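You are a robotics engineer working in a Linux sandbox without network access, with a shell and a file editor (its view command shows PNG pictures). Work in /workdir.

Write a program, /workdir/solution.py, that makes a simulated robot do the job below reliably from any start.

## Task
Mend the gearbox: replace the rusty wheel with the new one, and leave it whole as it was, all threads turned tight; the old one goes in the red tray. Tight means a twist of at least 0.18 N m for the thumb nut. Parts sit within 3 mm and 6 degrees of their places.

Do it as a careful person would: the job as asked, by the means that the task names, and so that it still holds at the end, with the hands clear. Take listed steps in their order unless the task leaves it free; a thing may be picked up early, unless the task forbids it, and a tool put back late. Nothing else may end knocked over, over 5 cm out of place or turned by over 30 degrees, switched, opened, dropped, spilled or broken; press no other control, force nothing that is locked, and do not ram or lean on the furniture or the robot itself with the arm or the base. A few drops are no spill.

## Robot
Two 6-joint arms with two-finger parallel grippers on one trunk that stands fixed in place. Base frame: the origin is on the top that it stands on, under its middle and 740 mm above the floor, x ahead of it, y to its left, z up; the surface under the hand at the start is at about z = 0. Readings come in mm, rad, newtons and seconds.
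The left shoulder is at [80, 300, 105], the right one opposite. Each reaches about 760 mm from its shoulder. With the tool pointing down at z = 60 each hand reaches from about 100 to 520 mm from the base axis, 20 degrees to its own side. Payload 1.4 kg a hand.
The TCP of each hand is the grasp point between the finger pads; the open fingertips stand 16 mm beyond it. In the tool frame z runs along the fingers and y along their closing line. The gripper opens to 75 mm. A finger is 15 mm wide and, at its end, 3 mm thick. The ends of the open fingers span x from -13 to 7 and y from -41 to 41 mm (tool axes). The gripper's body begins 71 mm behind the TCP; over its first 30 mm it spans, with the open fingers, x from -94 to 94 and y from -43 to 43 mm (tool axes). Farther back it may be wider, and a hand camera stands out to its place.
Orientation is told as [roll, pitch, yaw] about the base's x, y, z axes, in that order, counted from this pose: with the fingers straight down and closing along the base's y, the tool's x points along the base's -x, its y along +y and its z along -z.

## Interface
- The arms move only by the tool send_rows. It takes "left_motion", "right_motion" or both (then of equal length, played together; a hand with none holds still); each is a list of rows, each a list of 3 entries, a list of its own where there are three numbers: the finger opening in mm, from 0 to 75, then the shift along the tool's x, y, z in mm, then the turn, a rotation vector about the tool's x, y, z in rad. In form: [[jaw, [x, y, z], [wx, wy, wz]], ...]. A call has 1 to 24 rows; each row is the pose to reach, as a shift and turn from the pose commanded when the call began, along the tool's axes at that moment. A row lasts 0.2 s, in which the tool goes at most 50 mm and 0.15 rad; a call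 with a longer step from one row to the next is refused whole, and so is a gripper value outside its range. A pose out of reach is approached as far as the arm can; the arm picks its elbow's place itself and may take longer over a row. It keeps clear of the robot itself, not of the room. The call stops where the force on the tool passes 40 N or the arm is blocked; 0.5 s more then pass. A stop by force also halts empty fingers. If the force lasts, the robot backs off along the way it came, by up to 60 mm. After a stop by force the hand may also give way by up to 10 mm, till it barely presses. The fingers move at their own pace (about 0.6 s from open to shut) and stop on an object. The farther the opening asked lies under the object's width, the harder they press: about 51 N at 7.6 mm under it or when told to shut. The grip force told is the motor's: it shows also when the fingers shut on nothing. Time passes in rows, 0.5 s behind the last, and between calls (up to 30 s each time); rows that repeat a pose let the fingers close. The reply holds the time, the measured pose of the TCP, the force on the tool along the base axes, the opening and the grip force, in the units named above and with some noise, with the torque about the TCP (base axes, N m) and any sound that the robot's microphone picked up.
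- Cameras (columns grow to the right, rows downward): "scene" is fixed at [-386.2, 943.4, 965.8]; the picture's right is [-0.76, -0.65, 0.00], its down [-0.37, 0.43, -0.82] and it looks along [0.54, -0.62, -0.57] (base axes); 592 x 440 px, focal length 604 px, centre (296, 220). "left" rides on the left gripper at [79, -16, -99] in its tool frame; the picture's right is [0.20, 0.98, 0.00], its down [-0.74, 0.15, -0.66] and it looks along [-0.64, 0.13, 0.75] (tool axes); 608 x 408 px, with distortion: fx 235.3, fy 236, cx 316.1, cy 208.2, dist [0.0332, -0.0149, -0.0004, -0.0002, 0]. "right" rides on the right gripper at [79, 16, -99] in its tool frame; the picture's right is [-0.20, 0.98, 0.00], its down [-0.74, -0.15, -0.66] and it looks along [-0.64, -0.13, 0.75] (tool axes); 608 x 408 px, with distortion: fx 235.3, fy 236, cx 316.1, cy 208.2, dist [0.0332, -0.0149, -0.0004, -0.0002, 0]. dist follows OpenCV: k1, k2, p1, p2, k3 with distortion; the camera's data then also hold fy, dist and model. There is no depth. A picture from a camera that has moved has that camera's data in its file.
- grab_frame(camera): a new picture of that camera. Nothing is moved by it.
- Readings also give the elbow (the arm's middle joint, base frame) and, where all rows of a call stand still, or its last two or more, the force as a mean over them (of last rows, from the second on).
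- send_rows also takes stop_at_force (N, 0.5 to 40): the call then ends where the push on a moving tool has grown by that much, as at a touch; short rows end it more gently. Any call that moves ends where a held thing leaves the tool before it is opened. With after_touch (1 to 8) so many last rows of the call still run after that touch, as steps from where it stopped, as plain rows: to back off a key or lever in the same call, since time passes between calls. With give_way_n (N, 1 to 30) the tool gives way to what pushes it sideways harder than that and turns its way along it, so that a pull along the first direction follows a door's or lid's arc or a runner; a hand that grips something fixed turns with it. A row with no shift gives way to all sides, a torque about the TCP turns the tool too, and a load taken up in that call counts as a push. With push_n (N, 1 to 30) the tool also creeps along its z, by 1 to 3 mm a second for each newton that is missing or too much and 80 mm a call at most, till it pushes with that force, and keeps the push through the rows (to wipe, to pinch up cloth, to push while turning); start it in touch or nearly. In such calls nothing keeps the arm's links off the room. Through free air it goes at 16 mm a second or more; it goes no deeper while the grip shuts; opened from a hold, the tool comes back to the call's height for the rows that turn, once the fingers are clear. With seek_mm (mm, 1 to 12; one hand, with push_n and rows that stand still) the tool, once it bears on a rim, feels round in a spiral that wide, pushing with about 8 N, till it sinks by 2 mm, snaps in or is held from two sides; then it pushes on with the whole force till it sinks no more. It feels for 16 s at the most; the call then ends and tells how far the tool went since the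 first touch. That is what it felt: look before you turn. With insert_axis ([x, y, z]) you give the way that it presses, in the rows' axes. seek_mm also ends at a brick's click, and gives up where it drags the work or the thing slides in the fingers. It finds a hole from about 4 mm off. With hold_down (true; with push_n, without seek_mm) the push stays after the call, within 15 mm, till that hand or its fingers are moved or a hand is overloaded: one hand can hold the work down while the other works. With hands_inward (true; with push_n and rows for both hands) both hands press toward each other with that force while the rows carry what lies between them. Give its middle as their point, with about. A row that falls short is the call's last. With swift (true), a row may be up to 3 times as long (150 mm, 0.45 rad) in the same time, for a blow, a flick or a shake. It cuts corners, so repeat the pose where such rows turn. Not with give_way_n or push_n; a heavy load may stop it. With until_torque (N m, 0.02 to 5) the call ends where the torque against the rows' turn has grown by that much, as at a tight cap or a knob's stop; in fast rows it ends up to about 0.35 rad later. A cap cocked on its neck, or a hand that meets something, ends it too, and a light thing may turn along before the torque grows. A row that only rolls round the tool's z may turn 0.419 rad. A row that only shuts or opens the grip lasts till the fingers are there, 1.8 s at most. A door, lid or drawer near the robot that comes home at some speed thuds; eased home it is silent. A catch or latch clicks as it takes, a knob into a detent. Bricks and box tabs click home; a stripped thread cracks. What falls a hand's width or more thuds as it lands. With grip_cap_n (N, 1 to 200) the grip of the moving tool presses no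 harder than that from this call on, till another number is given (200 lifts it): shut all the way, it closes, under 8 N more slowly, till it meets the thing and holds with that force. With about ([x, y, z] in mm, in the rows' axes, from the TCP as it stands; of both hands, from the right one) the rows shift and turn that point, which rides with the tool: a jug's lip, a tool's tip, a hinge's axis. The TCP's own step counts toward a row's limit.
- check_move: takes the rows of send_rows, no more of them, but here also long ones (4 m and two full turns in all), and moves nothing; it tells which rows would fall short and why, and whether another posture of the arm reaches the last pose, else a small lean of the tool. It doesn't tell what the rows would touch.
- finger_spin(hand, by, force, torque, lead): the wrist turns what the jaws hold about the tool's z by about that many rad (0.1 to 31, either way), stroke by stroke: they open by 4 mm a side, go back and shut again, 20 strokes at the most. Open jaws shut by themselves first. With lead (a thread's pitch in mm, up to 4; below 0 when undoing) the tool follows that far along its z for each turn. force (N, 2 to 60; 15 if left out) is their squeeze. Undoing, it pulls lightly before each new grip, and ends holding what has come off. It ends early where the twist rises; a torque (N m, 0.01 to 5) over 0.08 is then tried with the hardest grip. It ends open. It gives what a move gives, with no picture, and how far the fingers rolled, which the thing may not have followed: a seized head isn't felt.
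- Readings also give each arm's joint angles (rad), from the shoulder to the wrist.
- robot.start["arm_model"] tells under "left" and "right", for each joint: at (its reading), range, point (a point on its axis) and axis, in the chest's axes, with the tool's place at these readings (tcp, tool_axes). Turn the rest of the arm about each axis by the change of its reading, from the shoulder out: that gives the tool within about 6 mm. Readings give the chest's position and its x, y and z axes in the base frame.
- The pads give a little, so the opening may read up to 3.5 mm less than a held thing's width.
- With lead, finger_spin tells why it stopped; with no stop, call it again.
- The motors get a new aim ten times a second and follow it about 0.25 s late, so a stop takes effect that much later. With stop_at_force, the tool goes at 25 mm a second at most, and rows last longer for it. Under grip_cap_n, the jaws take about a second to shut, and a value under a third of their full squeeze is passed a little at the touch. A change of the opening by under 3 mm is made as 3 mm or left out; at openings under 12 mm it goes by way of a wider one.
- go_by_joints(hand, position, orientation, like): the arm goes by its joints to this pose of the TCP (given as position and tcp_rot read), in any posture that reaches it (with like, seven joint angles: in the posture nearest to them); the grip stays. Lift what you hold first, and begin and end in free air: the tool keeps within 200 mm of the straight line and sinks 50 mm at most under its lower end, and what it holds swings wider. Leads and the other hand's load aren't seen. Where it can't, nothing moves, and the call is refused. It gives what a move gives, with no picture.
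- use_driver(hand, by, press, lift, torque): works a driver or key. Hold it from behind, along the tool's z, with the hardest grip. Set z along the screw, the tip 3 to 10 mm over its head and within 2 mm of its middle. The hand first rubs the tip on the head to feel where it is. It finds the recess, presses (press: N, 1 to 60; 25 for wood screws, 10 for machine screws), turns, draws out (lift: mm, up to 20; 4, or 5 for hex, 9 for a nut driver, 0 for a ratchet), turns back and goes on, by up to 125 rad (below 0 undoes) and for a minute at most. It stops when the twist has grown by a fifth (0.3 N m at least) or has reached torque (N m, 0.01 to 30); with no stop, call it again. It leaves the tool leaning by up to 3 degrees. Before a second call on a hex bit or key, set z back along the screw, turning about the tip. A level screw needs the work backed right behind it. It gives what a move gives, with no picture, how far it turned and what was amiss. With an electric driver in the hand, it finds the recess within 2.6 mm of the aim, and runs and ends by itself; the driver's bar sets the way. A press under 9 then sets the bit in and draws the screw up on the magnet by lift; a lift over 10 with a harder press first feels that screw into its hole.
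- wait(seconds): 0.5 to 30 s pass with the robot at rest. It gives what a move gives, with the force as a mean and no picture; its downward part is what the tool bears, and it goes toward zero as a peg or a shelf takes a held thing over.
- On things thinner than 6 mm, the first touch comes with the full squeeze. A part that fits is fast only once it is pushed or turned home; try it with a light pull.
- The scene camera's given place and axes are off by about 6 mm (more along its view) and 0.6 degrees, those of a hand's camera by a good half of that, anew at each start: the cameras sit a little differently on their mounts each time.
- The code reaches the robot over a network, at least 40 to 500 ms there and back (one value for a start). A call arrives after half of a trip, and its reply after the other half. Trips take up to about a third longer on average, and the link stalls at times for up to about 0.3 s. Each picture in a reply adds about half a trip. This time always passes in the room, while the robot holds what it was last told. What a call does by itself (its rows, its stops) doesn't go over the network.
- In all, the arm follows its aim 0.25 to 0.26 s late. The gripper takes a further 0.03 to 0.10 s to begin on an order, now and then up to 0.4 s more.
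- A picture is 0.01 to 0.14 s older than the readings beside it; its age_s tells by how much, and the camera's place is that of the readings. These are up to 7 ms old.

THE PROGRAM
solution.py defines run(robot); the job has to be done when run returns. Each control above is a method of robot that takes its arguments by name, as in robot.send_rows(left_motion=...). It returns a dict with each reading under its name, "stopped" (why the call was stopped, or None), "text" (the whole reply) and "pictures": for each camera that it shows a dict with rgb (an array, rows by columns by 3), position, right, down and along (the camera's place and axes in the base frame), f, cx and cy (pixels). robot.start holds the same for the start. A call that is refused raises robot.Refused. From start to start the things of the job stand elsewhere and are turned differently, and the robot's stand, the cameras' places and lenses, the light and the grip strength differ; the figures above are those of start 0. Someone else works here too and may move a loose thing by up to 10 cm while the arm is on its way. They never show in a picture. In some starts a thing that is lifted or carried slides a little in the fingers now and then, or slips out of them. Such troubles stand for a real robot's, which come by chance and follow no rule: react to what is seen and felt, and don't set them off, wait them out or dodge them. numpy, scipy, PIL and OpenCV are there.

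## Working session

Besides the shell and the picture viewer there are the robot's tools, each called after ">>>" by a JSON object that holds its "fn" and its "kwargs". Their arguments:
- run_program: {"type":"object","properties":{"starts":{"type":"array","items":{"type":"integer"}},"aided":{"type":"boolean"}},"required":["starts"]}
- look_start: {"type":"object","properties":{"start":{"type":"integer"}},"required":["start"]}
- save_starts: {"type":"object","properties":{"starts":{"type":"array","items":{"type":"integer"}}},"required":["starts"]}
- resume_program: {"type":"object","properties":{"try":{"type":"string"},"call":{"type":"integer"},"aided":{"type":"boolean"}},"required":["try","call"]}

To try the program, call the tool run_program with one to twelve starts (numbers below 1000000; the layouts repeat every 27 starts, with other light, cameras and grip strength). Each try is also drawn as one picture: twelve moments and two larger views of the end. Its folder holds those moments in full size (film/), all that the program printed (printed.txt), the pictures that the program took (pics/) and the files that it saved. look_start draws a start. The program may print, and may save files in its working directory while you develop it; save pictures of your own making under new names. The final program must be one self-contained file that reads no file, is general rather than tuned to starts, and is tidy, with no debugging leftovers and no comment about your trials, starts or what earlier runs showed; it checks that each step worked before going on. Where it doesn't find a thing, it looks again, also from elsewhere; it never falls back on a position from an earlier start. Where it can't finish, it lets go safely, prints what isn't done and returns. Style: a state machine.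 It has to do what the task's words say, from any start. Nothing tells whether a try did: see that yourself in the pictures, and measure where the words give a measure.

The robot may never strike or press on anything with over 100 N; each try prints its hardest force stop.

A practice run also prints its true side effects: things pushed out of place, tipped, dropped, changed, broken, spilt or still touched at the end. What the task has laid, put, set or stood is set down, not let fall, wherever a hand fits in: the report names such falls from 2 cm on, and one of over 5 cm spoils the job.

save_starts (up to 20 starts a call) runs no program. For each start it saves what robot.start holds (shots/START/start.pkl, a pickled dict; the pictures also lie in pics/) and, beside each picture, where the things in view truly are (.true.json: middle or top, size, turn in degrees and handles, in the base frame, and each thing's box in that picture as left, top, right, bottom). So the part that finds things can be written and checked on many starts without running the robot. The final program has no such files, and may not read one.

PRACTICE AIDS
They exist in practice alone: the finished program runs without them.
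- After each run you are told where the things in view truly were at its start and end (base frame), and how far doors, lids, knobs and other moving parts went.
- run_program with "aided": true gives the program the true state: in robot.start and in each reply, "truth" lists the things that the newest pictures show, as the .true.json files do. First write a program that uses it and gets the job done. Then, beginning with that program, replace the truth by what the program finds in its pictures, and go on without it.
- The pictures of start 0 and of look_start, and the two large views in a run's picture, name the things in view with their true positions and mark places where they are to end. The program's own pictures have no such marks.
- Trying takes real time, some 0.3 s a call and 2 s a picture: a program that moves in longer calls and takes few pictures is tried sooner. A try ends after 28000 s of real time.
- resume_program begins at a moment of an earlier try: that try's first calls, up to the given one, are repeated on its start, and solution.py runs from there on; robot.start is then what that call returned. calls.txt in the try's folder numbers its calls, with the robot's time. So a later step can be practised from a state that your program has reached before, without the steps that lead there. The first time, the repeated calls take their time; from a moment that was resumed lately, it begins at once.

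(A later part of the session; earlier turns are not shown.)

View /tmp/g.png

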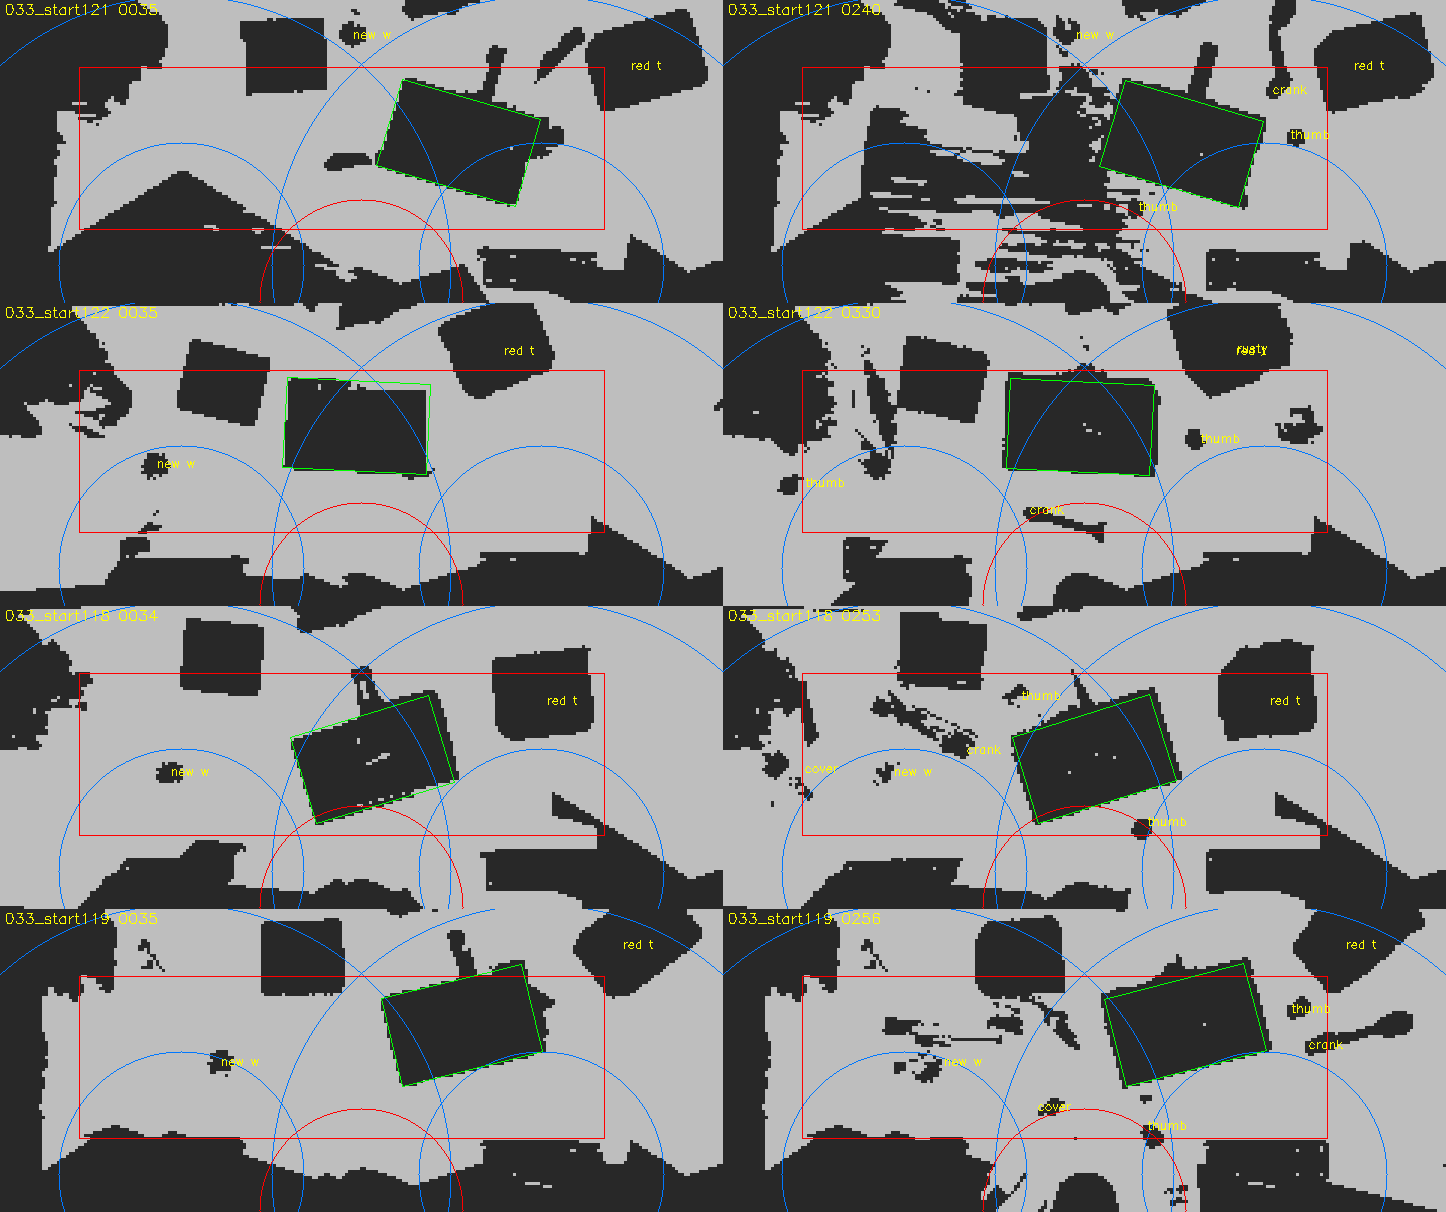

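```bash
cd /workdir; ls; wc -l src/*.py; cat src/60_cell.py
```

```text
__pycache__
bak
dev
mont.py
pics
runs
shots
solution.py
src
start0
tab.py
  112 src/10_geom.py
  118 src/20_shape.py
   72 src/30_parts.py
  239 src/40_vision.py
  121 src/45_rummage.py
  319 src/50_arm.py
  301 src/60_cell.py
  407 src/70_moves.py
  179 src/80_fit.py
  215 src/90_job.py
 2083 total
# ---------------------------------------------------------------- what the robot knows

ALL_ROUND = np.arange(0, 2 * np.pi - 0.01, np.pi / 12)


class Part:
    """A loose thing. It is mounted on the gearbox, held in a hand or lying about, and may be lost."""

    def __init__(self, name, shape, hues, period, seat=None, entry=0.0, pinches=(), width=0.0,
                 headings=ALL_ROUND, rest=np.eye(4)):
        self.name, self.shape, self.hues = name, shape, hues
        self.period = period                    # the least turn after which it looks the same
        self.seat, self.entry = seat, entry     # its place in the gearbox, and the height where it meets its pin
        self.pinches = np.array(pinches, float)  # points on the axes of its round pieces; the first is the one to hold
        self.width, self.headings = width, headings
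        self.rest = rest                        # how it lies on a table
        self.mounted = seat                     # its pose in the gearbox's frame
        self.lying, self.lost = None, False     # its pose in the base frame; if lost, the last one known
        self.fallen = False                     # it may lie any way up, and on other things
        self.hand = self.held = None

    @property
    def jaw(self):
        return self.width + (9 if self.fallen else 14)

    def place(self, mounted=None, lying=None, hand=None, held=None):
        if self.hand:
            self.hand.load = None
        self.mounted, self.lying, self.lost = mounted, lying, False
        self.hand, self.held = hand, held
        if hand:
            hand.load = self

    def lose(self, near=None):
        self.place(lying=near)
        self.lost = True

    def grip(self, heading, lean, piece=0):
        """A tool's pose in the part's frame."""
        return pointing(self.pinches[piece], heading, lean) @ flat(0, 0, -PAD)

    def stance(self, grip):
        """How it meets a table in this grip: as nearly at rest as it can with the hand clear of the table."""
        T, hand = self.rest, apply(grip, hand_points(self.jaw))
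        while (down := (T @ grip)[:3, 2])[2] > -0.85 and apply(T, hand)[:, 2].min() < 0:
            T = turned(T, 0.03 * unit(np.cross(down, -UP)), T[:3, 3])
            T = raised(T, -apply(T, self.shape.skin)[:, 2].min())
        return T

    def askew(self, pose):
        """The angle by which a pose is tipped from lying at rest."""
        return np.arccos(np.clip(pose[2, :3] @ self.rest[2, :3], -1, 1))

    def alike(self, pose):
        return [pose @ flat(0, 0, 0, yaw) for yaw in np.arange(0, 2 * np.pi - 0.01, self.period)]


class Table:
    """Where the table was bare when it was last seen."""
    STEP, CORNER, CELLS = 5.0, np.array([0.0, -600.0]), (101, 241)

    def __init__(self):
        self.points = lattice(*map(np.arange, self.CELLS), [0]).reshape(*self.CELLS, 3) * self.STEP + [*self.CORNER, 0]
        self.bare, self.ever = np.zeros((2, *self.CELLS), np.uint8)
        self.reserve([])

    def cells(self, points):
        return ((points[..., :2] - self.CORNER) / self.STEP).round().astype(np.int32).clip(0, np.array(self.CELLS) - 1)

    def reserve(self, outlines):
        """From now on these patches, and no others, are kept free."""
        self.open = np.ones(self.CELLS, np.uint8)
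        for points in outlines:
            cv2.fillConvexPoly(self.open, cv2.convexHull(self.cells(points)[:, ::-1].astype(np.int32)), 0)
        self.measure()

    def measure(self):
        self.distance = self.STEP * cv2.distanceTransform(np.pad(self.bare * self.open, 1), cv2.DIST_L2, 5)[1:-1, 1:-1]

    def learn(self, picture, carried):
        eye, uv = picture.camera[:3, 3], picture.project(self.points)
        wood = cv2.medianBlur(picture.hue("wood").astype(np.float32), 5)
        glare = (picture.hue("grey") > 0.3) & (picture.tint[2] > 0.2) & (wood < 0.5)
        unclear = np.maximum(picture.covered(carried), cv2.dilate(glare.astype(np.float32), np.ones((5, 5))))
        seen = picture.holds(uv) & (norm(self.points - eye) < 2.3 * eye[2]) & (picture.sample(uv, unclear) == 0)
        self.bare[seen] = picture.sample(uv, wood)[seen] > 0.5
        self.ever |= cv2.dilate(self.bare, np.ones((3, 3)))
        self.measure()

    def was_bare(self, points):
        return self.ever[tuple(self.cells(points).T)] > 0

    def room(self, points):
        """How far it is from each point to the nearest place that is not known to be bare."""
        cell = self.cells(points)
        return self.distance[cell[..., 0], cell[..., 1]]


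def moved_rows(rows, T):
    return np.c_[apply(T, rows[:, :3]), rows[:, 3:6] @ T[:3, :3].T, rows[:, 6:]]


def best_fit(fits):
    return max(fits, key=lambda fit: fit[1])


class Cell:
    """The hands, the gearbox and the loose things, and how pictures bring them up to date."""

    def __init__(self, robot):
        self.link, self.table = Link(robot), Table()
        self.hands = [Hand(self.link, side) for side in ("right", "left")]
        self.housing, self.pole, self.box = housing_shape(), pole_shape(), None
        # Kalman filter: the gearbox's x, y and yaw, then the joint offsets of both arms
        self.state, self.spread = np.zeros(15), np.eye(15) * 0.04 ** 2

        wheel, nut, grey = wheel_shape(), nut_shape(), ("grey",)
        along_arm = np.add.outer([-np.pi / 2, np.pi / 2], [0, -0.25, 0.25]).ravel()
        self.crank = Part("crank", crank_shape(), ("grey", "red"), 2 * np.pi, flat(SHAFT, 0, 49), 63.5,
                          [(0, 0, 12.5), (0, 97.2, 42.6)], 26, along_arm, frame(rodrigues([-0.187, 0, 0]), (0, 0, 2.4)))
        self.nuts = [Part("thumb nut", nut, ("dark",), TOOTH, flat(x, 0, 46.2), 58, [(0, 0, 11.5)], 29) for x in STUDS]
        self.cover = Part("cover", cover_shape(), grey, 2 * np.pi, flat(0, 0, 42), 60, [(*KNOB, 15.5)], 17.5)
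        self.old, self.new = [Part(name, wheel, hues, TOOTH, flat(AXLE, 0, 28), 43, [(0, 0, 22.5), (0, 0, 27)], 21)
                              for name, hues in (("rusty wheel", ("rust",)), ("new wheel", grey))]
        self.brass = Part("brass wheel", brass_shape(), (), TOOTH, flat(SHAFT, 0, 28, TOOTH / 2))
        self.tray = Part("red tray", tray_shape(), ("red",), np.pi)
        self.parts = [self.crank, *self.nuts, self.cover, self.old, self.new, self.brass, self.tray]
        self.new.lose()
        self.tray.lose()

    def pose_of(self, part):
        if part.hand:
            return part.hand.pose() @ part.held
        return part.lying if part.mounted is None else self.box @ part.mounted

    def carried(self):
        return [(hand.load.shape, self.pose_of(hand.load)) for hand in self.hands if hand.load]

    def things(self, but=None):
        """Shape and pose of all that is known to stand on the table."""
        if self.box is None:
            return []
        standing = [p for p in self.parts if p is not but and not p.hand and not p.lost]
        return [(self.housing, self.box), (self.pole, np.eye(4))] + [(p.shape, self.pose_of(p)) for p in standing]

    def clearance(self, points, but=None):
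        least = 100.0
        for shape, pose in self.things(but):
            local = apply(inverse(pose), points)
            near = local[((local > shape.skin.min(0) - 40) & (local < shape.skin.max(0) + 40)).all(1)]
            if len(near):
                least = min(least, shape.distance(near).min())
        return least

    def look(self, hand):
        picture = hand.look()
        hand.check_load()
        if hand.load:
            self.watch_load(hand.load, picture)
        if hand.calibrated:
            self.table.learn(picture, self.carried())
        return picture

    def fit_held(self, part, picture, near, doubt=0.5):
        """How a part sits in the fingers, near a pose or a little slid or tipped, and the share of edges found."""
        tool = part.hand.pose()

        def fit(slid, tipped):
            held = raised(near, slid)
            slack = [doubt, 0.5, 3 if slid or tipped else doubt, 0.005, 0.1 if tipped else 0.006, 0.04]
            T, share = align(picture, lambda T: moved_rows(picture.visible(part.shape, T @ held), held), tool, slack,
                             WIDE if tipped else FINE)
            return inverse(tool) @ T @ held, share - 0.03 * bool(slid) - 0.06 * tipped

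        return best_fit([(near, 0.25), *(fit(slid, tipped) for slid in (0, 3, 6, 9, 12) for tipped in (False, True))])

    def watch_load(self, part, picture):
        """Follows a held part. One that has swung far down between the pads has to be stood up anew."""
        before = part.held
        held, share = self.fit_held(part, picture, before)
        if share < 0.4:
            lever, down = apply(before, part.shape.middle) - PAD * UP, -part.hand.pose()[2, :3]
            hang = wrap(np.arctan2(down[0], down[2]) - np.arctan2(lever[0], lever[2]))
            swings = [turned(before, [0, tip, 0], PAD * UP) for tip in np.linspace(0, hang, 13)[1:]]
            swung = best_fit(self.fit_held(part, picture, swing) for swing in swings)[0]
            held = best_fit([(held, share + 0.07), self.fit_held(part, picture, swung)])[0]
        part.held = held
        if abs(gap(before, held)[4]) > 0.25:
            part.fallen = True
            raise Trouble(f"the {part.name} has swung round in the fingers")

    # -------- the gearbox

    def box_rows(self, picture, box):
        pieces = [(self.housing, np.eye(4))] + [(p.shape, p.mounted) for p in self.parts if p.mounted is not None]
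        placed, carried = [(shape, box @ at) for shape, at in pieces], self.carried()
        return np.vstack([moved_rows(picture.visible(*placed[i], carried + placed[:i] + placed[i + 1:]), at)
                          for i, (_, at) in enumerate(pieces)])

    def find_box(self, picture):
        def fit(guess, stages):
            return align(picture, lambda box: self.box_rows(picture, box), guess, [15, 15, 15, 0.1, 0.1, 0.1], stages)

        best = (None, 0) if self.box is None else fit(self.box, WIDE[1:])
        if best[1] < 0.42:
            for guess in plate_guesses(picture, self.carried()):
                pose, share = fit(guess, WIDE)
                best = best_fit([best, (pose, share), *([fit(pose, WIDE)] if share > 0.2 else [])])
                if best[1] > 0.42:
                    break
        return best

    def sight_box(self, hand, picture=None):
        """Sets the hand's pose by the gearbox in a new picture, and returns that. None if it doesn't show."""
        picture = picture or self.look(hand)
        seen, share = self.find_box(picture)
        if share < 0.38 or not self.reckon(hand, inverse(seen) @ hand.pose()):
            return None
        hand.place_camera(picture)
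        return picture

    def reckon(self, hand, relative):
        """Brings in a sighting of the tool's pose in the gearbox's frame. False if it can't be true."""
        q, own = hand.read_joints(), 3 + 6 * self.hands.index(hand) + np.arange(6)

        def update(state, spread):
            now = state
            for _ in range(3):
                tool, J = hand.chain.solve(q + now[own])
                box = flat(now[0], now[1], 0, now[2])
                H = np.zeros((6, 15))
                H[:, own], H[0, 0], H[1, 1], H[:, 2] = J, -1, -1, -np.r_[np.cross(UP, tool[:3, 3] - box[:3, 3]), UP]
                miss = gap(tool, box @ relative) + H @ (now - state)
                S = H @ spread @ H.T + np.diag([1.0] * 3 + [0.006 ** 2] * 3) + J @ J.T * 0.004 ** 2
                gain = np.linalg.solve(S, H @ spread).T
                now = state + gain @ miss
            return now, spread - gain @ H @ spread, miss @ np.linalg.solve(S, miss)

        state, spread, surprise = update(self.state, self.spread + np.diag([0.05, 0.05, 1e-6] + [1e-7] * 12))
        if self.box is None or surprise > 25:
            box = hand.chain.pose(q + self.state[own]) @ inverse(relative)
            spread = self.spread.copy()
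            spread[:3], spread[:, :3] = 0, 0
            state, spread, surprise = update(np.r_[box[:2, 3], yaw_of(box), self.state[3:]],
                                             spread + np.diag([1e4, 1e4, 1] + [0] * 12))
            if surprise > 60:
                return False
        self.state, self.spread, self.box = state, spread, flat(state[0], state[1], 0, state[2])
        hand.offsets, hand.calibrated = state[own], True
        for _ in range(2):
            tool, J = hand.chain.solve(q + hand.offsets)
            hand.offsets = hand.offsets + np.linalg.solve(J, gap(tool, self.box @ relative))
        return True

    def fit_mounted(self, part, picture, guesses, slack):
        """The pose in the gearbox's frame that fits best, from any of the guesses, and the share of edges found."""
        others = self.things(part) + self.carried()
        pose, share = best_fit(align(picture, lambda T: picture.visible(part.shape, T, others), self.box @ guess, slack)
                               for guess in guesses)
        return inverse(self.box) @ pose, share

    # -------- loose things

    def spot(self, part, picture):
        """Looks for a lying part in a picture, first where it was. How well it shows, or 0."""
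        others = self.things(part) + self.carried()
        finder = Finder(picture, part.shape, part.hues, [thing for thing in others if thing[0] is not self.tray.shape])
        phases = [flat(0, 0, 0, k * TOOTH / 3) for k in ((0, 1, -1) if part in (self.old, self.new) else (0,))]

        def fit(guess):
            pose, share = best_fit(align(picture, lambda T: picture.visible(part.shape, T, others), guess @ phase,
                                         [8, 8, 4, 0.015, 0.015, 0.15], WIDE) for phase in phases)
            colour = finder.score(pose)
            return pose, (share + colour / 4) * (colour > 0.35 and -12 < pose[2, 3] < 25)

        pose, merit = (None, 0) if part.lost else fit(part.lying)
        if merit < 0.72:
            yaws = np.arange(0, part.period, 0.26) if part.period > 1 else [0]
            stances = [flat(0, 0, 0, yaw) @ part.rest for yaw in yaws]
            fits = [fit(guess) for guess in finder.guesses(self.table.points, stances)]
            pose, merit = best_fit([(pose, merit + 0.07), *fits])
        if merit < 0.5:
            return 0.0
        part.place(lying=pose)
        return merit

    def look_about(self, hand):
        """A picture, whose place is set by the gearbox if that shows."""
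        picture = self.look(hand)
        return self.sight_box(hand, picture) or picture

    def follow(self, part, hand):
        """Looks whether a lying part is where it was, and brings its pose up to date."""
        if not part.fallen:
            return self.spot(part, self.look(hand))
        picture, others = self.look_about(hand), self.things(part)
        part.lying, share = best_fit(align(picture, lambda T: picture.visible(part.shape, T, others), part.lying,
                                           [1.5] * 3 + [0.03] * 3, stages) for stages in (FINE, WIDE))
        return share > 0.2
```

```bash
cd /workdir; cat src/70_moves.py
```

```text
# ---------------------------------------------------------------- moving about and handling parts

CRUISE, MARGIN = 52.0, 13.0   # on its way, all of a hand stays this high, and this far from known things
DROOP = 50.0                  # the crank goes this much higher over things, as its arm may swing down in the fingers
LEANS = (0.0, 0.19, -0.19, 0.38, 0.55)


def in_the_open(tool):
    """Is this a place to choose for a hand: off the trunk, the wall on the right and what stands at the back?"""
    return 120 < tool[0, 3] < 390 and -405 < tool[1, 3] < 470 and norm(tool[:2, 3]) > 170


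def cost_of(option):
    return option[0]


class Handler(Cell):
    """Looks for parts, picks them up and sets them down."""

    def __init__(self, robot):
        super().__init__(robot)
        self.used_spots = [np.zeros(3)]

    def lift_clear(self, hand, pose, body):
        least = CRUISE
        if hand.load is self.crank:
            under = apply(pose @ self.crank.held, self.crank.shape.skin)
            least += DROOP * (~self.table.was_bare(under) & (norm(under[:, :2] - self.box[:2, 3]) > 170)).any()
        pose = raised(pose, max(0.0, least - apply(pose, body)[:, 2].min()))
        while self.clearance(apply(pose, body)) < MARGIN and pose[2, 3] < 170:
            pose = raised(pose, 5)
        return pose

    def travel(self, hand, goal, jaw=None):
        """Brings a hand to a pose, after the other hand has made way."""
        for other in self.hands:
            if other is not hand and other.pose()[1, 3] * other.mirror[1, 1] < 270:
                self.retire(other)
        self.hop(hand, goal, jaw)

    def hop(self, hand, goal, jaw=None):
        """Straight up, across and straight down."""
        hand.anchor()
        body = hand_points(max(hand.opening, jaw or 0))
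        if hand.load:
            body = np.vstack([body, apply(hand.load.held, hand.load.shape.skin)])
        way = [self.lift_clear(hand, pose, body) for pose in hand.way(hand.pose(), goal)]
        heights = np.array([pose[2, 3] for pose in way])
        heights = np.minimum(np.maximum.accumulate(heights), np.maximum.accumulate(heights[::-1])[::-1])
        way = [hand.leaned(raised(pose, z - pose[2, 3])) for pose, z in zip(way, heights)]
        aims = [hand.aim_for(pose) for pose in (way[0], *way, way[-1], hand.leaned(goal))]
        if not hand.glide(*aims, jaw=jaw):
            hand.shunned.append(goal)
            raise Trouble(f"the {hand.side} hand was stopped on its way")

    def retire(self, hand):
        side = hand.mirror[1, 1]
        goal = pointing((255, 385 * side, 150), 0.4 * side, 0.1)
        if norm(gap(hand.pose(), goal)[:3]) > 25:
            self.hop(hand, goal)

    def viewpoint(self, hand, target, roll):
        """A pose from which the target shows ahead of the fingers; None if the hand has none."""
        options = lattice([-0.35, -0.15, 0.0, 0.15, 0.35, 0.55, 0.7], [0.15, 0.3, 0.45, 0.6, 0.7])
        for lean, above in options[np.argsort(abs(options - [0.15, 0.3]) @ [1, 1.6])]:
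            tool = pointing((0, 0, 150), hand.chain.bearing(target) + roll, lean)
            camera = tool @ hand.camera
            ray = camera[:3, :3] @ [0, -above, 1]
            tool = shifted(tool, target - camera[:3, 3] - ray * (target[2] - camera[2, 3]) / ray[2])
            if in_the_open(tool) and hand.reaches(tool):
                return tool
        return None

    def nearest_hand(self, point):
        return min(self.hands, key=lambda hand: norm(point[:2] - hand.chain.foot))

    def view(self, hand, target, roll=0.0):
        """Brings a hand to where it sees the target. False if there is no such place."""
        tool = self.viewpoint(hand, target, roll)
        if tool is not None:
            self.travel(hand, tool, None if hand.load else OPEN)
        return tool is not None

    def overlook(self, hand, outward, radius=205):
        """Brings a hand to where it has a wide view of the table, in a direction turned outward from straight ahead."""
        bearing = outward * hand.mirror[1, 1]
        place = apply(flat(*hand.chain.foot, 0, bearing), (radius, 0, 155))
        self.travel(hand, pointing(place, bearing), None if hand.load else OPEN)

    def locate_box(self, hand):
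        for roll in () if self.box is None else (0, 0.5):
            if self.view(hand, apply(self.box, (0, 0, 20)), roll) and self.sight_box(hand):
                return
        for outward, radius in ((-0.95, 205), (-0.65, 250), (-1.1, 290), (-0.8, 330), (-0.35, 205)):
            self.overlook(hand, outward, radius)
            if self.sight_box(hand):
                return
        raise Trouble(f"the {hand.side} hand doesn't find the gearbox")

    def see_box(self, hand):
        """A picture with the gearbox in it, from where the hand is."""
        picture = self.sight_box(hand) or self.sight_box(hand)
        if picture is None:
            self.locate_box(hand)
            raise Trouble("the gearbox was not where it had been")
        return picture

    def glimpse(self, part, place, roll):
        """Looks at a place. Where the part shows, that is noted as a place to look again."""
        hand = self.nearest_hand(place)
        seen = self.view(hand, place * [1, 1, 0], roll) and self.spot(part, self.look(hand))
        part.lose(part.lying)
        return seen

    def locate(self, part):
        """Looks for a lost part, round where it was and then all over the table, till two views of it agree."""
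        if not part.lost:
            return
        last = part.lying
        near = apply(self.box if last is None else last, part.shape.middle) * [1, 1, 0]
        places = lattice([170, 290, 410], np.arange(-450, 451, 150.0), [0])
        places = np.vstack([near, places[np.argsort(norm(places - near))]])
        if (self.find_fallen if part.fallen else self.find_standing)(part, places):
            return part.place(lying=part.lying)
        part.lose(last)
        part.fallen = part is not self.tray and not part.fallen
        raise Trouble(f"the {part.name} is nowhere to be seen")

    def find_standing(self, part, places):
        for count, roll in ((1, 0.0), (1, 0.8), (7, 0.0), (4, -0.8), (99, 0.4)):
            for place in places[:count]:
                if not self.glimpse(part, place, roll):
                    continue
                for turn in (0.5, -0.5):
                    first = part.lying
                    if self.glimpse(part, first[:3, 3], roll + turn) and norm(gap(first, part.lying)[:3]) < 22:
                        return True
        return False

    def views_round(self, place, turn):
        """Up to three pictures of a place, from different sides."""
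        pictures = []
        for hand in sorted(self.hands, key=lambda hand: norm(place[:2] - hand.chain.foot)):
            if hand.pose()[2, 3] < 140:
                hand.move(hand.leaned(raised(hand.pose(), 145 - hand.pose()[2, 3])))
            for roll in turn + np.array([0.8, 0.0, -0.8, -1.4, 1.4]):
                if len(pictures) < 3 and self.view(hand, place * [1, 1, 0] + 20 * UP, roll):
                    pictures.append(self.look_about(hand))
        return pictures

    def find_fallen(self, part, places):
        for place in places:
            before = None
            for turn in (0.0, 0.4, -0.4):
                pictures = self.views_round(place, turn)
                if len(pictures) < 2:
                    continue
                pose, share = Rummage(pictures, part.shape, part.hues, self.things(part), place, self.table).best()
                if share < 0.3:
                    break
                middle = apply(pose, part.shape.middle)
                again = before is not None and norm(gap(before, pose)[:3]) < 8
                if again or (share > 0.45 and norm((middle - place)[:2]) < 70):
                    part.lying = pose
                    return True
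                place, before = middle, pose
        return False

    # -------- picking up

    def awkwardness(self, hand, tool):
        """The arm's strain, and at the gearbox how far the camera is from its best side."""
        at_box = norm(tool[:2, 3] - self.box[:2, 3]) < 90
        return hand.strain(tool) + at_box * 0.25 * wrap(heading_of(tool) - yaw_of(self.box) - np.pi / 2) ** 2

    def can_work(self, hand, part, tool):
        """Can the hand hold the part at this pose, open its fingers there and rise?"""
        fingers = np.vstack([hand_points(part.width), hand_points(part.jaw)])
        reached = hand.reaches(tool) and hand.reaches(raised(tool, 24))
        return reached and self.clearance(apply(tool, fingers), part) > 0.5

    def grips(self, part, hands, leans=LEANS):
        """Cost, hand and tool pose in the part's frame of the ways to take a part, the easiest first."""
        pose = self.pose_of(part)
        grips = [(hand, part.grip(heading, lean), abs(lean))
                 for hand in hands for heading in part.headings for lean in leans]
        return sorted(((self.awkwardness(hand, pose @ grip) + 2 * lean, hand, grip) for hand, grip, lean in grips
                       if hand.radius(pose @ grip) < 560), key=cost_of)

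    def choose_grip(self, part, goals, leans=LEANS):
        """The easiest hand and grip that serve for one of the goals too; else for none."""
        pose, best = self.pose_of(part), (np.inf, None, None)
        for cost, hand, grip in self.grips(part, self.hands, leans):
            if cost < best[0] and self.can_work(hand, part, pose @ grip):
                cost += self.best_goal(hand, part, grip, goals)[0] if goals else 0
                best = min(best, (cost, hand, grip), key=cost_of)
        if best[1] is None:
            raise Trouble(f"no hand can take the {part.name}")
        return best[1:]

    def rescue_grip(self, part):
        """The hand and grip that can stand a fallen part most nearly upright; in a nook, the fingertips."""
        fingers, options = np.vstack([hand_points(part.width + 5), hand_points(part.jaw)]), []
        for piece, heading, lean in product(range(len(part.pinches)), ALL_ROUND, np.arange(-45, 45) * 0.07):
            deep = part.lying @ part.grip(heading, lean, piece)
            for rise in (0, 3.5, 7, 10) if deep[2, 2] < -0.55 else ():
                tool = raised(deep, rise)
                points, grip = apply(tool, fingers), inverse(part.lying) @ tool
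                if points[:, 2].min() > 0 and (room := self.clearance(points)) > 0.5:
                    stance = part.stance(grip)
                    cost = 8 * part.askew(stance) + apply(stance, part.shape.middle)[2] / 5 + 3 * abs(lean)
                    cost += 3 * abs(tool[2, 1]) + piece + 1.5 * max(0, 4.5 - room) + (rise / 5) ** 2
                    options += [(cost + hand.strain(tool), hand, grip) for hand in self.hands]
                    break
        for _, hand, grip in sorted(options, key=cost_of):
            tool, start = part.lying @ grip, part.lying @ grip @ flat(0, 0, -45)
            if self.can_work(hand, part, tool) and hand.reaches(start):
                return hand, grip
        part.lose(part.lying)
        raise Trouble(f"no hand can take the {part.name} as it lies")

    def best_goal(self, hand, part, grip, goals):
        """Cost and pose of the easiest goal for a part in this grip; None in place of it if none can be reached."""
        options = sorted(((self.awkwardness(hand, goal @ grip), goal) for goal in goals
                          if hand.radius(goal @ grip) < 560), key=cost_of)
        return next((option for option in options[:4] if self.can_work(hand, part, option[1] @ grip)), (8.0, None))

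    def close_in(self, hand, part, grip):
        """Brings the open fingers round a part, with a look at each stage. False if it has moved or is in the way."""
        def tool(back=0):
            return self.pose_of(part) @ grip @ flat(0, 0, -back)

        for back in (45, 22, 0, 0):
            before = tool()
            if back == 45:
                self.travel(hand, tool(back), part.jaw)
            elif norm(gap(hand.pose(), tool(back))[:3]) > 3:
                hand.move(tool(back), pace=12)
            if back < 45:
                hand.settle(tool(back), *((1.5, 3.0, 0.03) if back else ()))
            if part.mounted is not None:
                self.see_box(hand)
            elif not self.follow(part, hand):
                part.lose(part.lying)
                return False
            change, miss = gap(before, tool()), norm(gap(hand.pose(), tool())[:3])
            if norm(change[:2]) > 6 + back / 4 or abs(change[5]) > 0.3 or (back == 0 and miss > 9):
                return False
            if back == 0 and miss < 1.3:
                return True
        return hand.settle(tool(), 1.5, 2.0, 0.04)

    def reach_for(self, part, goals=None, leans=LEANS):
        for _ in range(5):
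            self.locate(part)
            hand, grip = self.rescue_grip(part) if part.fallen else self.choose_grip(part, goals, leans)
            if self.close_in(hand, part, grip):
                return hand
            if part.fallen:
                hand.shunned.append(part.lying @ grip)
                part.lose(part.lying)
                hand.move(hand.leaned(hand.pose() @ flat(0, 0, -25)), pace=12)
        raise Trouble(f"the fingers don't get round the {part.name}")

    def squeeze(self, hand, part):
        hand.grip(0)
        if not -4.2 < hand.opening - part.width < (4.5 if part.fallen else 2.8):
            if part.mounted is None:
                part.lose(part.lying)
            raise Trouble(f"the fingers have missed the {part.name}")

    def take(self, hand, part):
        """From now on the part goes with the hand, whose pads have centred it."""
        held = inverse(hand.pose()) @ self.pose_of(part)
        pinch, axis = min(apply(held, part.pinches), key=norm), held[:3, 2]
        held = turned(held, np.cross(axis, unit(axis * [1, 0, 1])), pinch)
        part.place(hand=hand, held=shifted(held, [0, -pinch[1], 0]))

    def draw_up(self, part, height):
        """Lifts a held part till its underside is at a height, easing it where it sticks."""
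        hand, stuck = part.hand, 0
        while (left := height - self.pose_of(part)[2, 3]) > 1:
            hand.shift(UP * min(left + 2, 20 - hand.lead()), pace=4)
            if hand.lead() > 14:
                stuck += 1
                hand.wiggle(1.5 * stuck, 0.01 * stuck)
            if stuck > 3 or hand.stopped:
                return False
        return True

    def pick(self, part, goals=None):
        hand, mounted = self.reach_for(part, goals), part.mounted
        self.squeeze(hand, part)
        self.take(hand, part)
        part.held = self.fit_held(part, hand.look(), part.held, doubt=2.5)[0]
        if mounted is None:
            self.draw_up(part, self.pose_of(part)[2, 3] + (25 if part.fallen else 12))
        elif not self.draw_up(part, part.entry + 6):
            hand.shift(UP * -hand.lead())
            part.place(mounted=mounted)
            raise Trouble(f"the {part.name} doesn't come up")

    def fetch(self, part, goals):
        """Gets the part into a hand that can put it at one of the goals, by way of the table if need be."""
        for _ in range(3):
            if not part.hand:
                self.pick(part, goals())
            goal = self.best_goal(part.hand, part, inverse(part.held), goals())[1]
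            if goal is not None:
                return goal
            self.park(part, self.nearest_hand(goals()[0][:3, 3]))
        raise Trouble(f"no hand gets the {part.name} to its place")

    # -------- setting down

    def footprint(self, part, grip):
        """Points of the part's frame that need bare table under them, to set it down in this grip."""
        stance, fingers = part.stance(grip), apply(grip, hand_points(part.jaw))
        points = np.vstack([part.shape.skin, fingers[apply(stance, fingers)[:, 2] < 35]])
        return points[np.unique((apply(stance, points)[:, :2] / 10).round(), axis=0, return_index=True)[1]]

    def parking_spot(self, part, hand, grip, taker):
        """Cost and pose on bare table, within easy reach of the part's hand and of the hand that is to take it next."""
        outline, spots = self.footprint(part, grip), self.table.points[::3, ::3].reshape(-1, 3)
        spots = spots[(spots[:, 0] > 90) & (spots[:, 0] < 360) & (self.table.room(spots) > 25)]
        for foot in (hand.chain.foot, taker.chain.foot):
            spots = spots[abs(norm(spots[:, :2] - foot) - 315) < 135]
        costs = norm(spots - self.box[:3, 3]) / 500 + 2.0 * (norm(spots[:, None] - self.used_spots).min(1) < 50)
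        options, rest = [], part.stance(grip)
        on_edge = part.askew(rest) > 0.7   # it will be taken from the far side next, so the wrist leans sideways
        for yaw in ALL_ROUND:
            stance = flat(0, 0, 0, yaw) @ rest
            rooms = self.table.room(spots[:, None] + apply(stance, outline)).min(1, initial=99)
            for spot, cost, room in zip(spots, costs, rooms):
                pose = shifted(stance, spot)
                tool = pose @ grip
                if room > 14 and abs(hand.roll(tool)) < 1.6 and hand.radius(tool) > 205 and in_the_open(tool):
                    cost += hand.strain(tool) + max(0, taker.radius(pose) - 350) / 40 + max(0, 50 - room) / 20
                    options.append((cost + 4 * on_edge * abs(np.cos(hand.roll(tool))), pose))
        for cost, pose in sorted(options, key=cost_of)[:600]:
            if self.clearance(apply(pose, outline)) > 18 and self.can_work(hand, part, pose @ grip):
                return cost, pose
        return np.inf, None

    def berth(self, part):
        """The best pose on the table for a part that is yet to be taken, and the patch that it needs there."""
        options = [(np.inf, [], [])]
        for hand in self.hands:
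            for effort, _, grip in self.grips(part, [hand]):
                if hand.reaches(self.pose_of(part) @ grip):
                    cost, pose = self.parking_spot(part, hand, grip, hand)
                    if pose is not None:
                        options.append((effort + cost, [pose], [apply(pose, self.footprint(part, grip))]))
                    break
        return min(options, key=cost_of)[1:]

    def park(self, part, taker=None):
        hand = part.hand
        for attempt in range(8):
            pose = self.parking_spot(part, hand, inverse(part.held), taker or hand)[1]
            if pose is None:
                if attempt == 4:
                    self.table.reserve([])
                self.overlook(hand, (0.3, -0.3, -0.8, -1.1)[attempt % 4], 205 if attempt < 4 else 280)
                self.look(hand)
                continue
            self.used_spots.append(pose[:3, 3])
            self.travel(hand, raised(pose, CRUISE) @ inverse(part.held))
            self.look(hand)
            free = self.table.room(apply(pose, self.footprint(part, inverse(part.held)))).min() > 6
            if free and self.set_down(part, pose):
                return
        raise Trouble(f"there is no room for the {part.name}")

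    def touch_down(self, hand, steps):
        """Lowers a hand by steps till it bears on something. False if it never does."""
        for step in steps:
            before = hand.pose()[2, 3]
            hand.shift(-UP * step, pace=3)
            if before - hand.pose()[2, 3] < 1.2 and hand.lead() < -4:
                return True
        return False

    def set_down(self, part, pose):
        """Lowers a part from above a pose till it stands, and lets go. False if something is in the way."""
        hand = part.hand
        if not hand.move(raised(pose, 7) @ inverse(part.held), pace=12):
            return False
        hand.settle(raised(pose, 7) @ inverse(part.held), 2.0, 4.0, 0.02, 2)
        if not self.touch_down(hand, (7, 4, 4, 4, 4)):
            raise Trouble(f"the {part.name} finds nothing to stand on")
        if self.pose_of(part)[2, 3] - pose[2, 3] > 7:
            return False
        lying = self.pose_of(part)
        self.let_go(part, lying=raised(lying, pose[2, 3] - lying[2, 3]))
        if part.fallen or not self.spot(part, self.look(hand)):
            part.lose(part.lying)
        return True

    def let_go(self, part, **place):
        hand = part.hand
        hand.shift(UP * max(0.0, -2.5 - hand.lead()), rest=0)
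        part.place(**place)
        hand.grip(part.jaw)
        hand.shift(UP * 30, pace=12)
```

```bash
cd /workdir; cat src/90_job.py
```

```text
# ---------------------------------------------------------------- the job

class Step(Enum):
    SURVEY = "find the gearbox, the new wheel and the red tray"
    CRANK_OFF = "take off the crank"
    NUTS_OFF = "take off the thumb nuts"
    COVER_OFF = "take off the cover"
    OLD_WHEEL_OUT = "put the rusty wheel in the red tray"
    NEW_WHEEL_IN = "put in the new wheel"
    COVER_ON = "put the cover back"
    NUTS_ON = "turn the thumb nuts on tight"
    CRANK_ON = "put the crank back"
    INSPECT = "look the work over"
    DONE = "done"


class Job(Fitter):
    """One method for each step. Each can be begun again after trouble, and returns the step that follows."""

    def __init__(self, robot):
        super().__init__(robot)
        self.tight = set()

    def survey(self):
        hints = {part: [(part.lying, 0.0)] for part in (self.tray, self.new) if part.lost}
        for hand in self.hands:
            if not hand.calibrated:
                if not hand.find_camera():
                    self.retire(hand)
                    hand.find_camera()
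                self.locate_box(hand)
            self.locate_box(hand)
            for outward, radius in ((-0.75, 205), (-0.2, 260), (0.35, 205)):
                self.overlook(hand, outward, radius)
                picture = self.look(hand)
                for part, seen in hints.items():
                    if best_fit(seen)[1] < 0.8:
                        merit = self.spot(part, picture)
                        seen.append((part.lying, merit))
                        part.lose(best_fit(seen)[0])
        self.locate(self.tray)
        self.locate(self.new)
        return Step.CRANK_OFF

    def put_aside(self, part):
        if part.mounted is not None:
            self.pick(part, self.berth(part)[0])
        if part.hand:
            self.park(part)
        if part.lost:
            self.locate(part)

    def crank_off(self):
        self.table.reserve([])
        self.table.reserve(self.berth(self.cover)[1])
        self.put_aside(self.crank)
        return Step.NUTS_OFF

    def nuts_off(self):
        for nut in self.nuts:
            if nut.mounted is not None:
                self.unscrew(nut)
            self.put_aside(nut)
        return Step.COVER_OFF

    def cover_off(self):
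        self.table.reserve([])
        self.put_aside(self.cover)
        return Step.OLD_WHEEL_OUT

    def in_tray(self, part):
        if part.lying is None or part.lost or self.tray.lost:
            return False
        return (abs(apply(inverse(self.tray.lying) @ part.lying, part.shape.middle)) < (55, 40, 28)).all()

    def old_wheel_out(self):
        old, tray = self.old, self.tray
        for _ in range(4):
            self.locate(tray)
            self.locate(old)
            if self.in_tray(old):
                return Step.NEW_WHEEL_IN
            goal = self.fetch(old, lambda: old.alike(flat(*tray.lying[:2, 3], 4)))
            self.travel(old.hand, raised(goal, CRUISE) @ inverse(old.held))
            if not self.spot(tray, self.look(old.hand)):
                tray.lose(tray.lying)
            elif norm(gap(goal, tray.lying)[:2]) < 12:
                self.set_down(old, goal)
        raise Trouble("the rusty wheel is not in the tray")

    def brass_turn(self, hand):
        """By how much the brass wheel is turned from how it stood."""
        brass = self.brass
        guesses = [brass.mounted @ flat(0, 0, 0, k * TOOTH / 4) for k in (0, 1, -1, 2)]
        pose, share = self.fit_mounted(brass, self.see_box(hand), guesses, [0.2, 0.2, 0.2, 0.002, 0.002, 0.2])
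        if share > 0.25:
            brass.mounted = brass.seat @ flat(0, 0, 0, wrap(yaw_of(pose) - yaw_of(brass.seat), TOOTH))
        return yaw_of(brass.mounted) - yaw_of(brass.seat)

    def mount(self, part, seat):
        self.insert(part, seat, seat[2, 3])
        hand = part.hand
        self.let_go(part, mounted=seat)
        self.check_seat(part, hand)
        return hand

    def new_wheel_in(self):
        new = self.new
        seat = self.seat_for(new, new.seat)
        self.travel(new.hand, self.box @ raised(seat, 48) @ inverse(new.held))
        hand = self.mount(new, seat @ flat(0, 0, 0, -self.brass_turn(new.hand)))
        self.brass_turn(hand)
        return Step.COVER_ON

    def cover_on(self):
        self.mount(self.cover, self.seat_for(self.cover, self.cover.seat))
        return Step.NUTS_ON

    def nuts_on(self):
        for nut in self.nuts:
            if nut in self.tight:
                continue
            if nut.mounted is not None:
                self.unscrew(nut)
            seat = self.seat_for(nut, nut.seat)
            self.insert(nut, seat, THREAD_START)
            hand = nut.hand
            nut.place(mounted=raised(seat, THREAD_START - seat[2, 3]))
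            self.screw_down(hand, nut)
            self.check_seat(nut, hand)
            self.tight.add(nut)
        return Step.CRANK_ON

    def crank_on(self):
        crank = self.crank
        turn = yaw_of(self.brass.mounted) - yaw_of(self.brass.seat)
        seat = self.seat_for(crank, crank.seat @ flat(0, 0, 0, turn))
        self.insert(crank, seat, seat[2, 3])
        self.snap_home(crank)
        hand = crank.hand
        hand.glide(turned(hand.aim, -turn * UP, hand.aim[:3, 3]))
        self.let_go(crank, mounted=crank.seat)
        self.check_seat(crank, hand)
        return Step.INSPECT

    def inspect(self):
        for part in (self.tray, self.old):
            if not part.hand:
                part.lose(part.lying)
        self.old_wheel_out()
        for part in (self.crank, *self.nuts, self.cover):
            self.check_seat(part, self.nearest_hand(self.box[:3, 3]))
        return Step.DONE

    def is_settled(self, part):
        """May a fallen part stay where it is: on its own pin, upright and free, or as scrap in the tray?"""
        pose = inverse(self.box) @ part.lying
        off = gap(min(part.alike(part.seat), key=lambda T: norm(gap(T, pose)[3:])), pose)
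        if norm(off[:2]) < 2.5 and norm(off[3:5]) < 0.2 and abs(off[5]) < 0.4 and pose[2, 3] < part.entry - 1:
            part.place(mounted=flat(*part.seat[:2, 3], max(pose[2, 3], part.seat[2, 3]), yaw_of(pose)))
            part.fallen = False
        elif part.askew(pose) < 0.15 and pose[2, 3] < 12:
            part.fallen = self.clearance(apply(part.lying, part.shape.skin), part) < 12
        return not part.fallen or (part is self.old and self.in_tray(part))

    def retrieve(self, part):
        """Stands a fallen part on the table. One that lies far from upright is turned in several goes."""
        for _ in range(6):
            if not part.hand:
                self.locate(part)
                if self.is_settled(part):
                    return
                self.pick(part)
            self.park(part)
        raise Trouble(f"the {part.name} doesn't stay upright")

    def unclench(self):
        """Frees every hand that carries nothing from what it may be gripping."""
        for hand in self.hands:
            if not hand.load and hand.jaw == 0:
                hand.grip(min(OPEN, hand.opening + 14))

    def withdraw(self):
        """Sets down what is held, on bare table or else right where it is, and takes the hands out of the way."""
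        for hand in self.hands:
            try:
                self.unclench()
                with suppress(Trouble):
                    if hand.load:
                        self.park(hand.load)
                if hand.load and self.touch_down(hand, [5] * 40):
                    self.let_go(hand.load, lying=self.pose_of(hand.load))
                self.retire(hand)
            except FAULTS as trouble:
                print(f"The {hand.side} hand is not clear: {trouble}.")

    def work(self, step):
        failures = Counter()
        while step is not Step.DONE and failures[step] < 6:
            try:
                self.unclench()
                for part in self.parts:
                    if part.fallen:
                        self.retrieve(part)
                step = getattr(self, step.name.lower())()
            except FAULTS as trouble:
                failures[step] += 1
                print(f"Trouble with '{step.value}': {trouble}.")
        self.withdraw()
        left = list(Step)[list(Step).index(step):-1]
        print("Not done: " + "; ".join(s.value for s in left) + "." if left else "The gearbox is mended.")


def run(robot):
    Job(robot).work(Step.SURVEY)
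```

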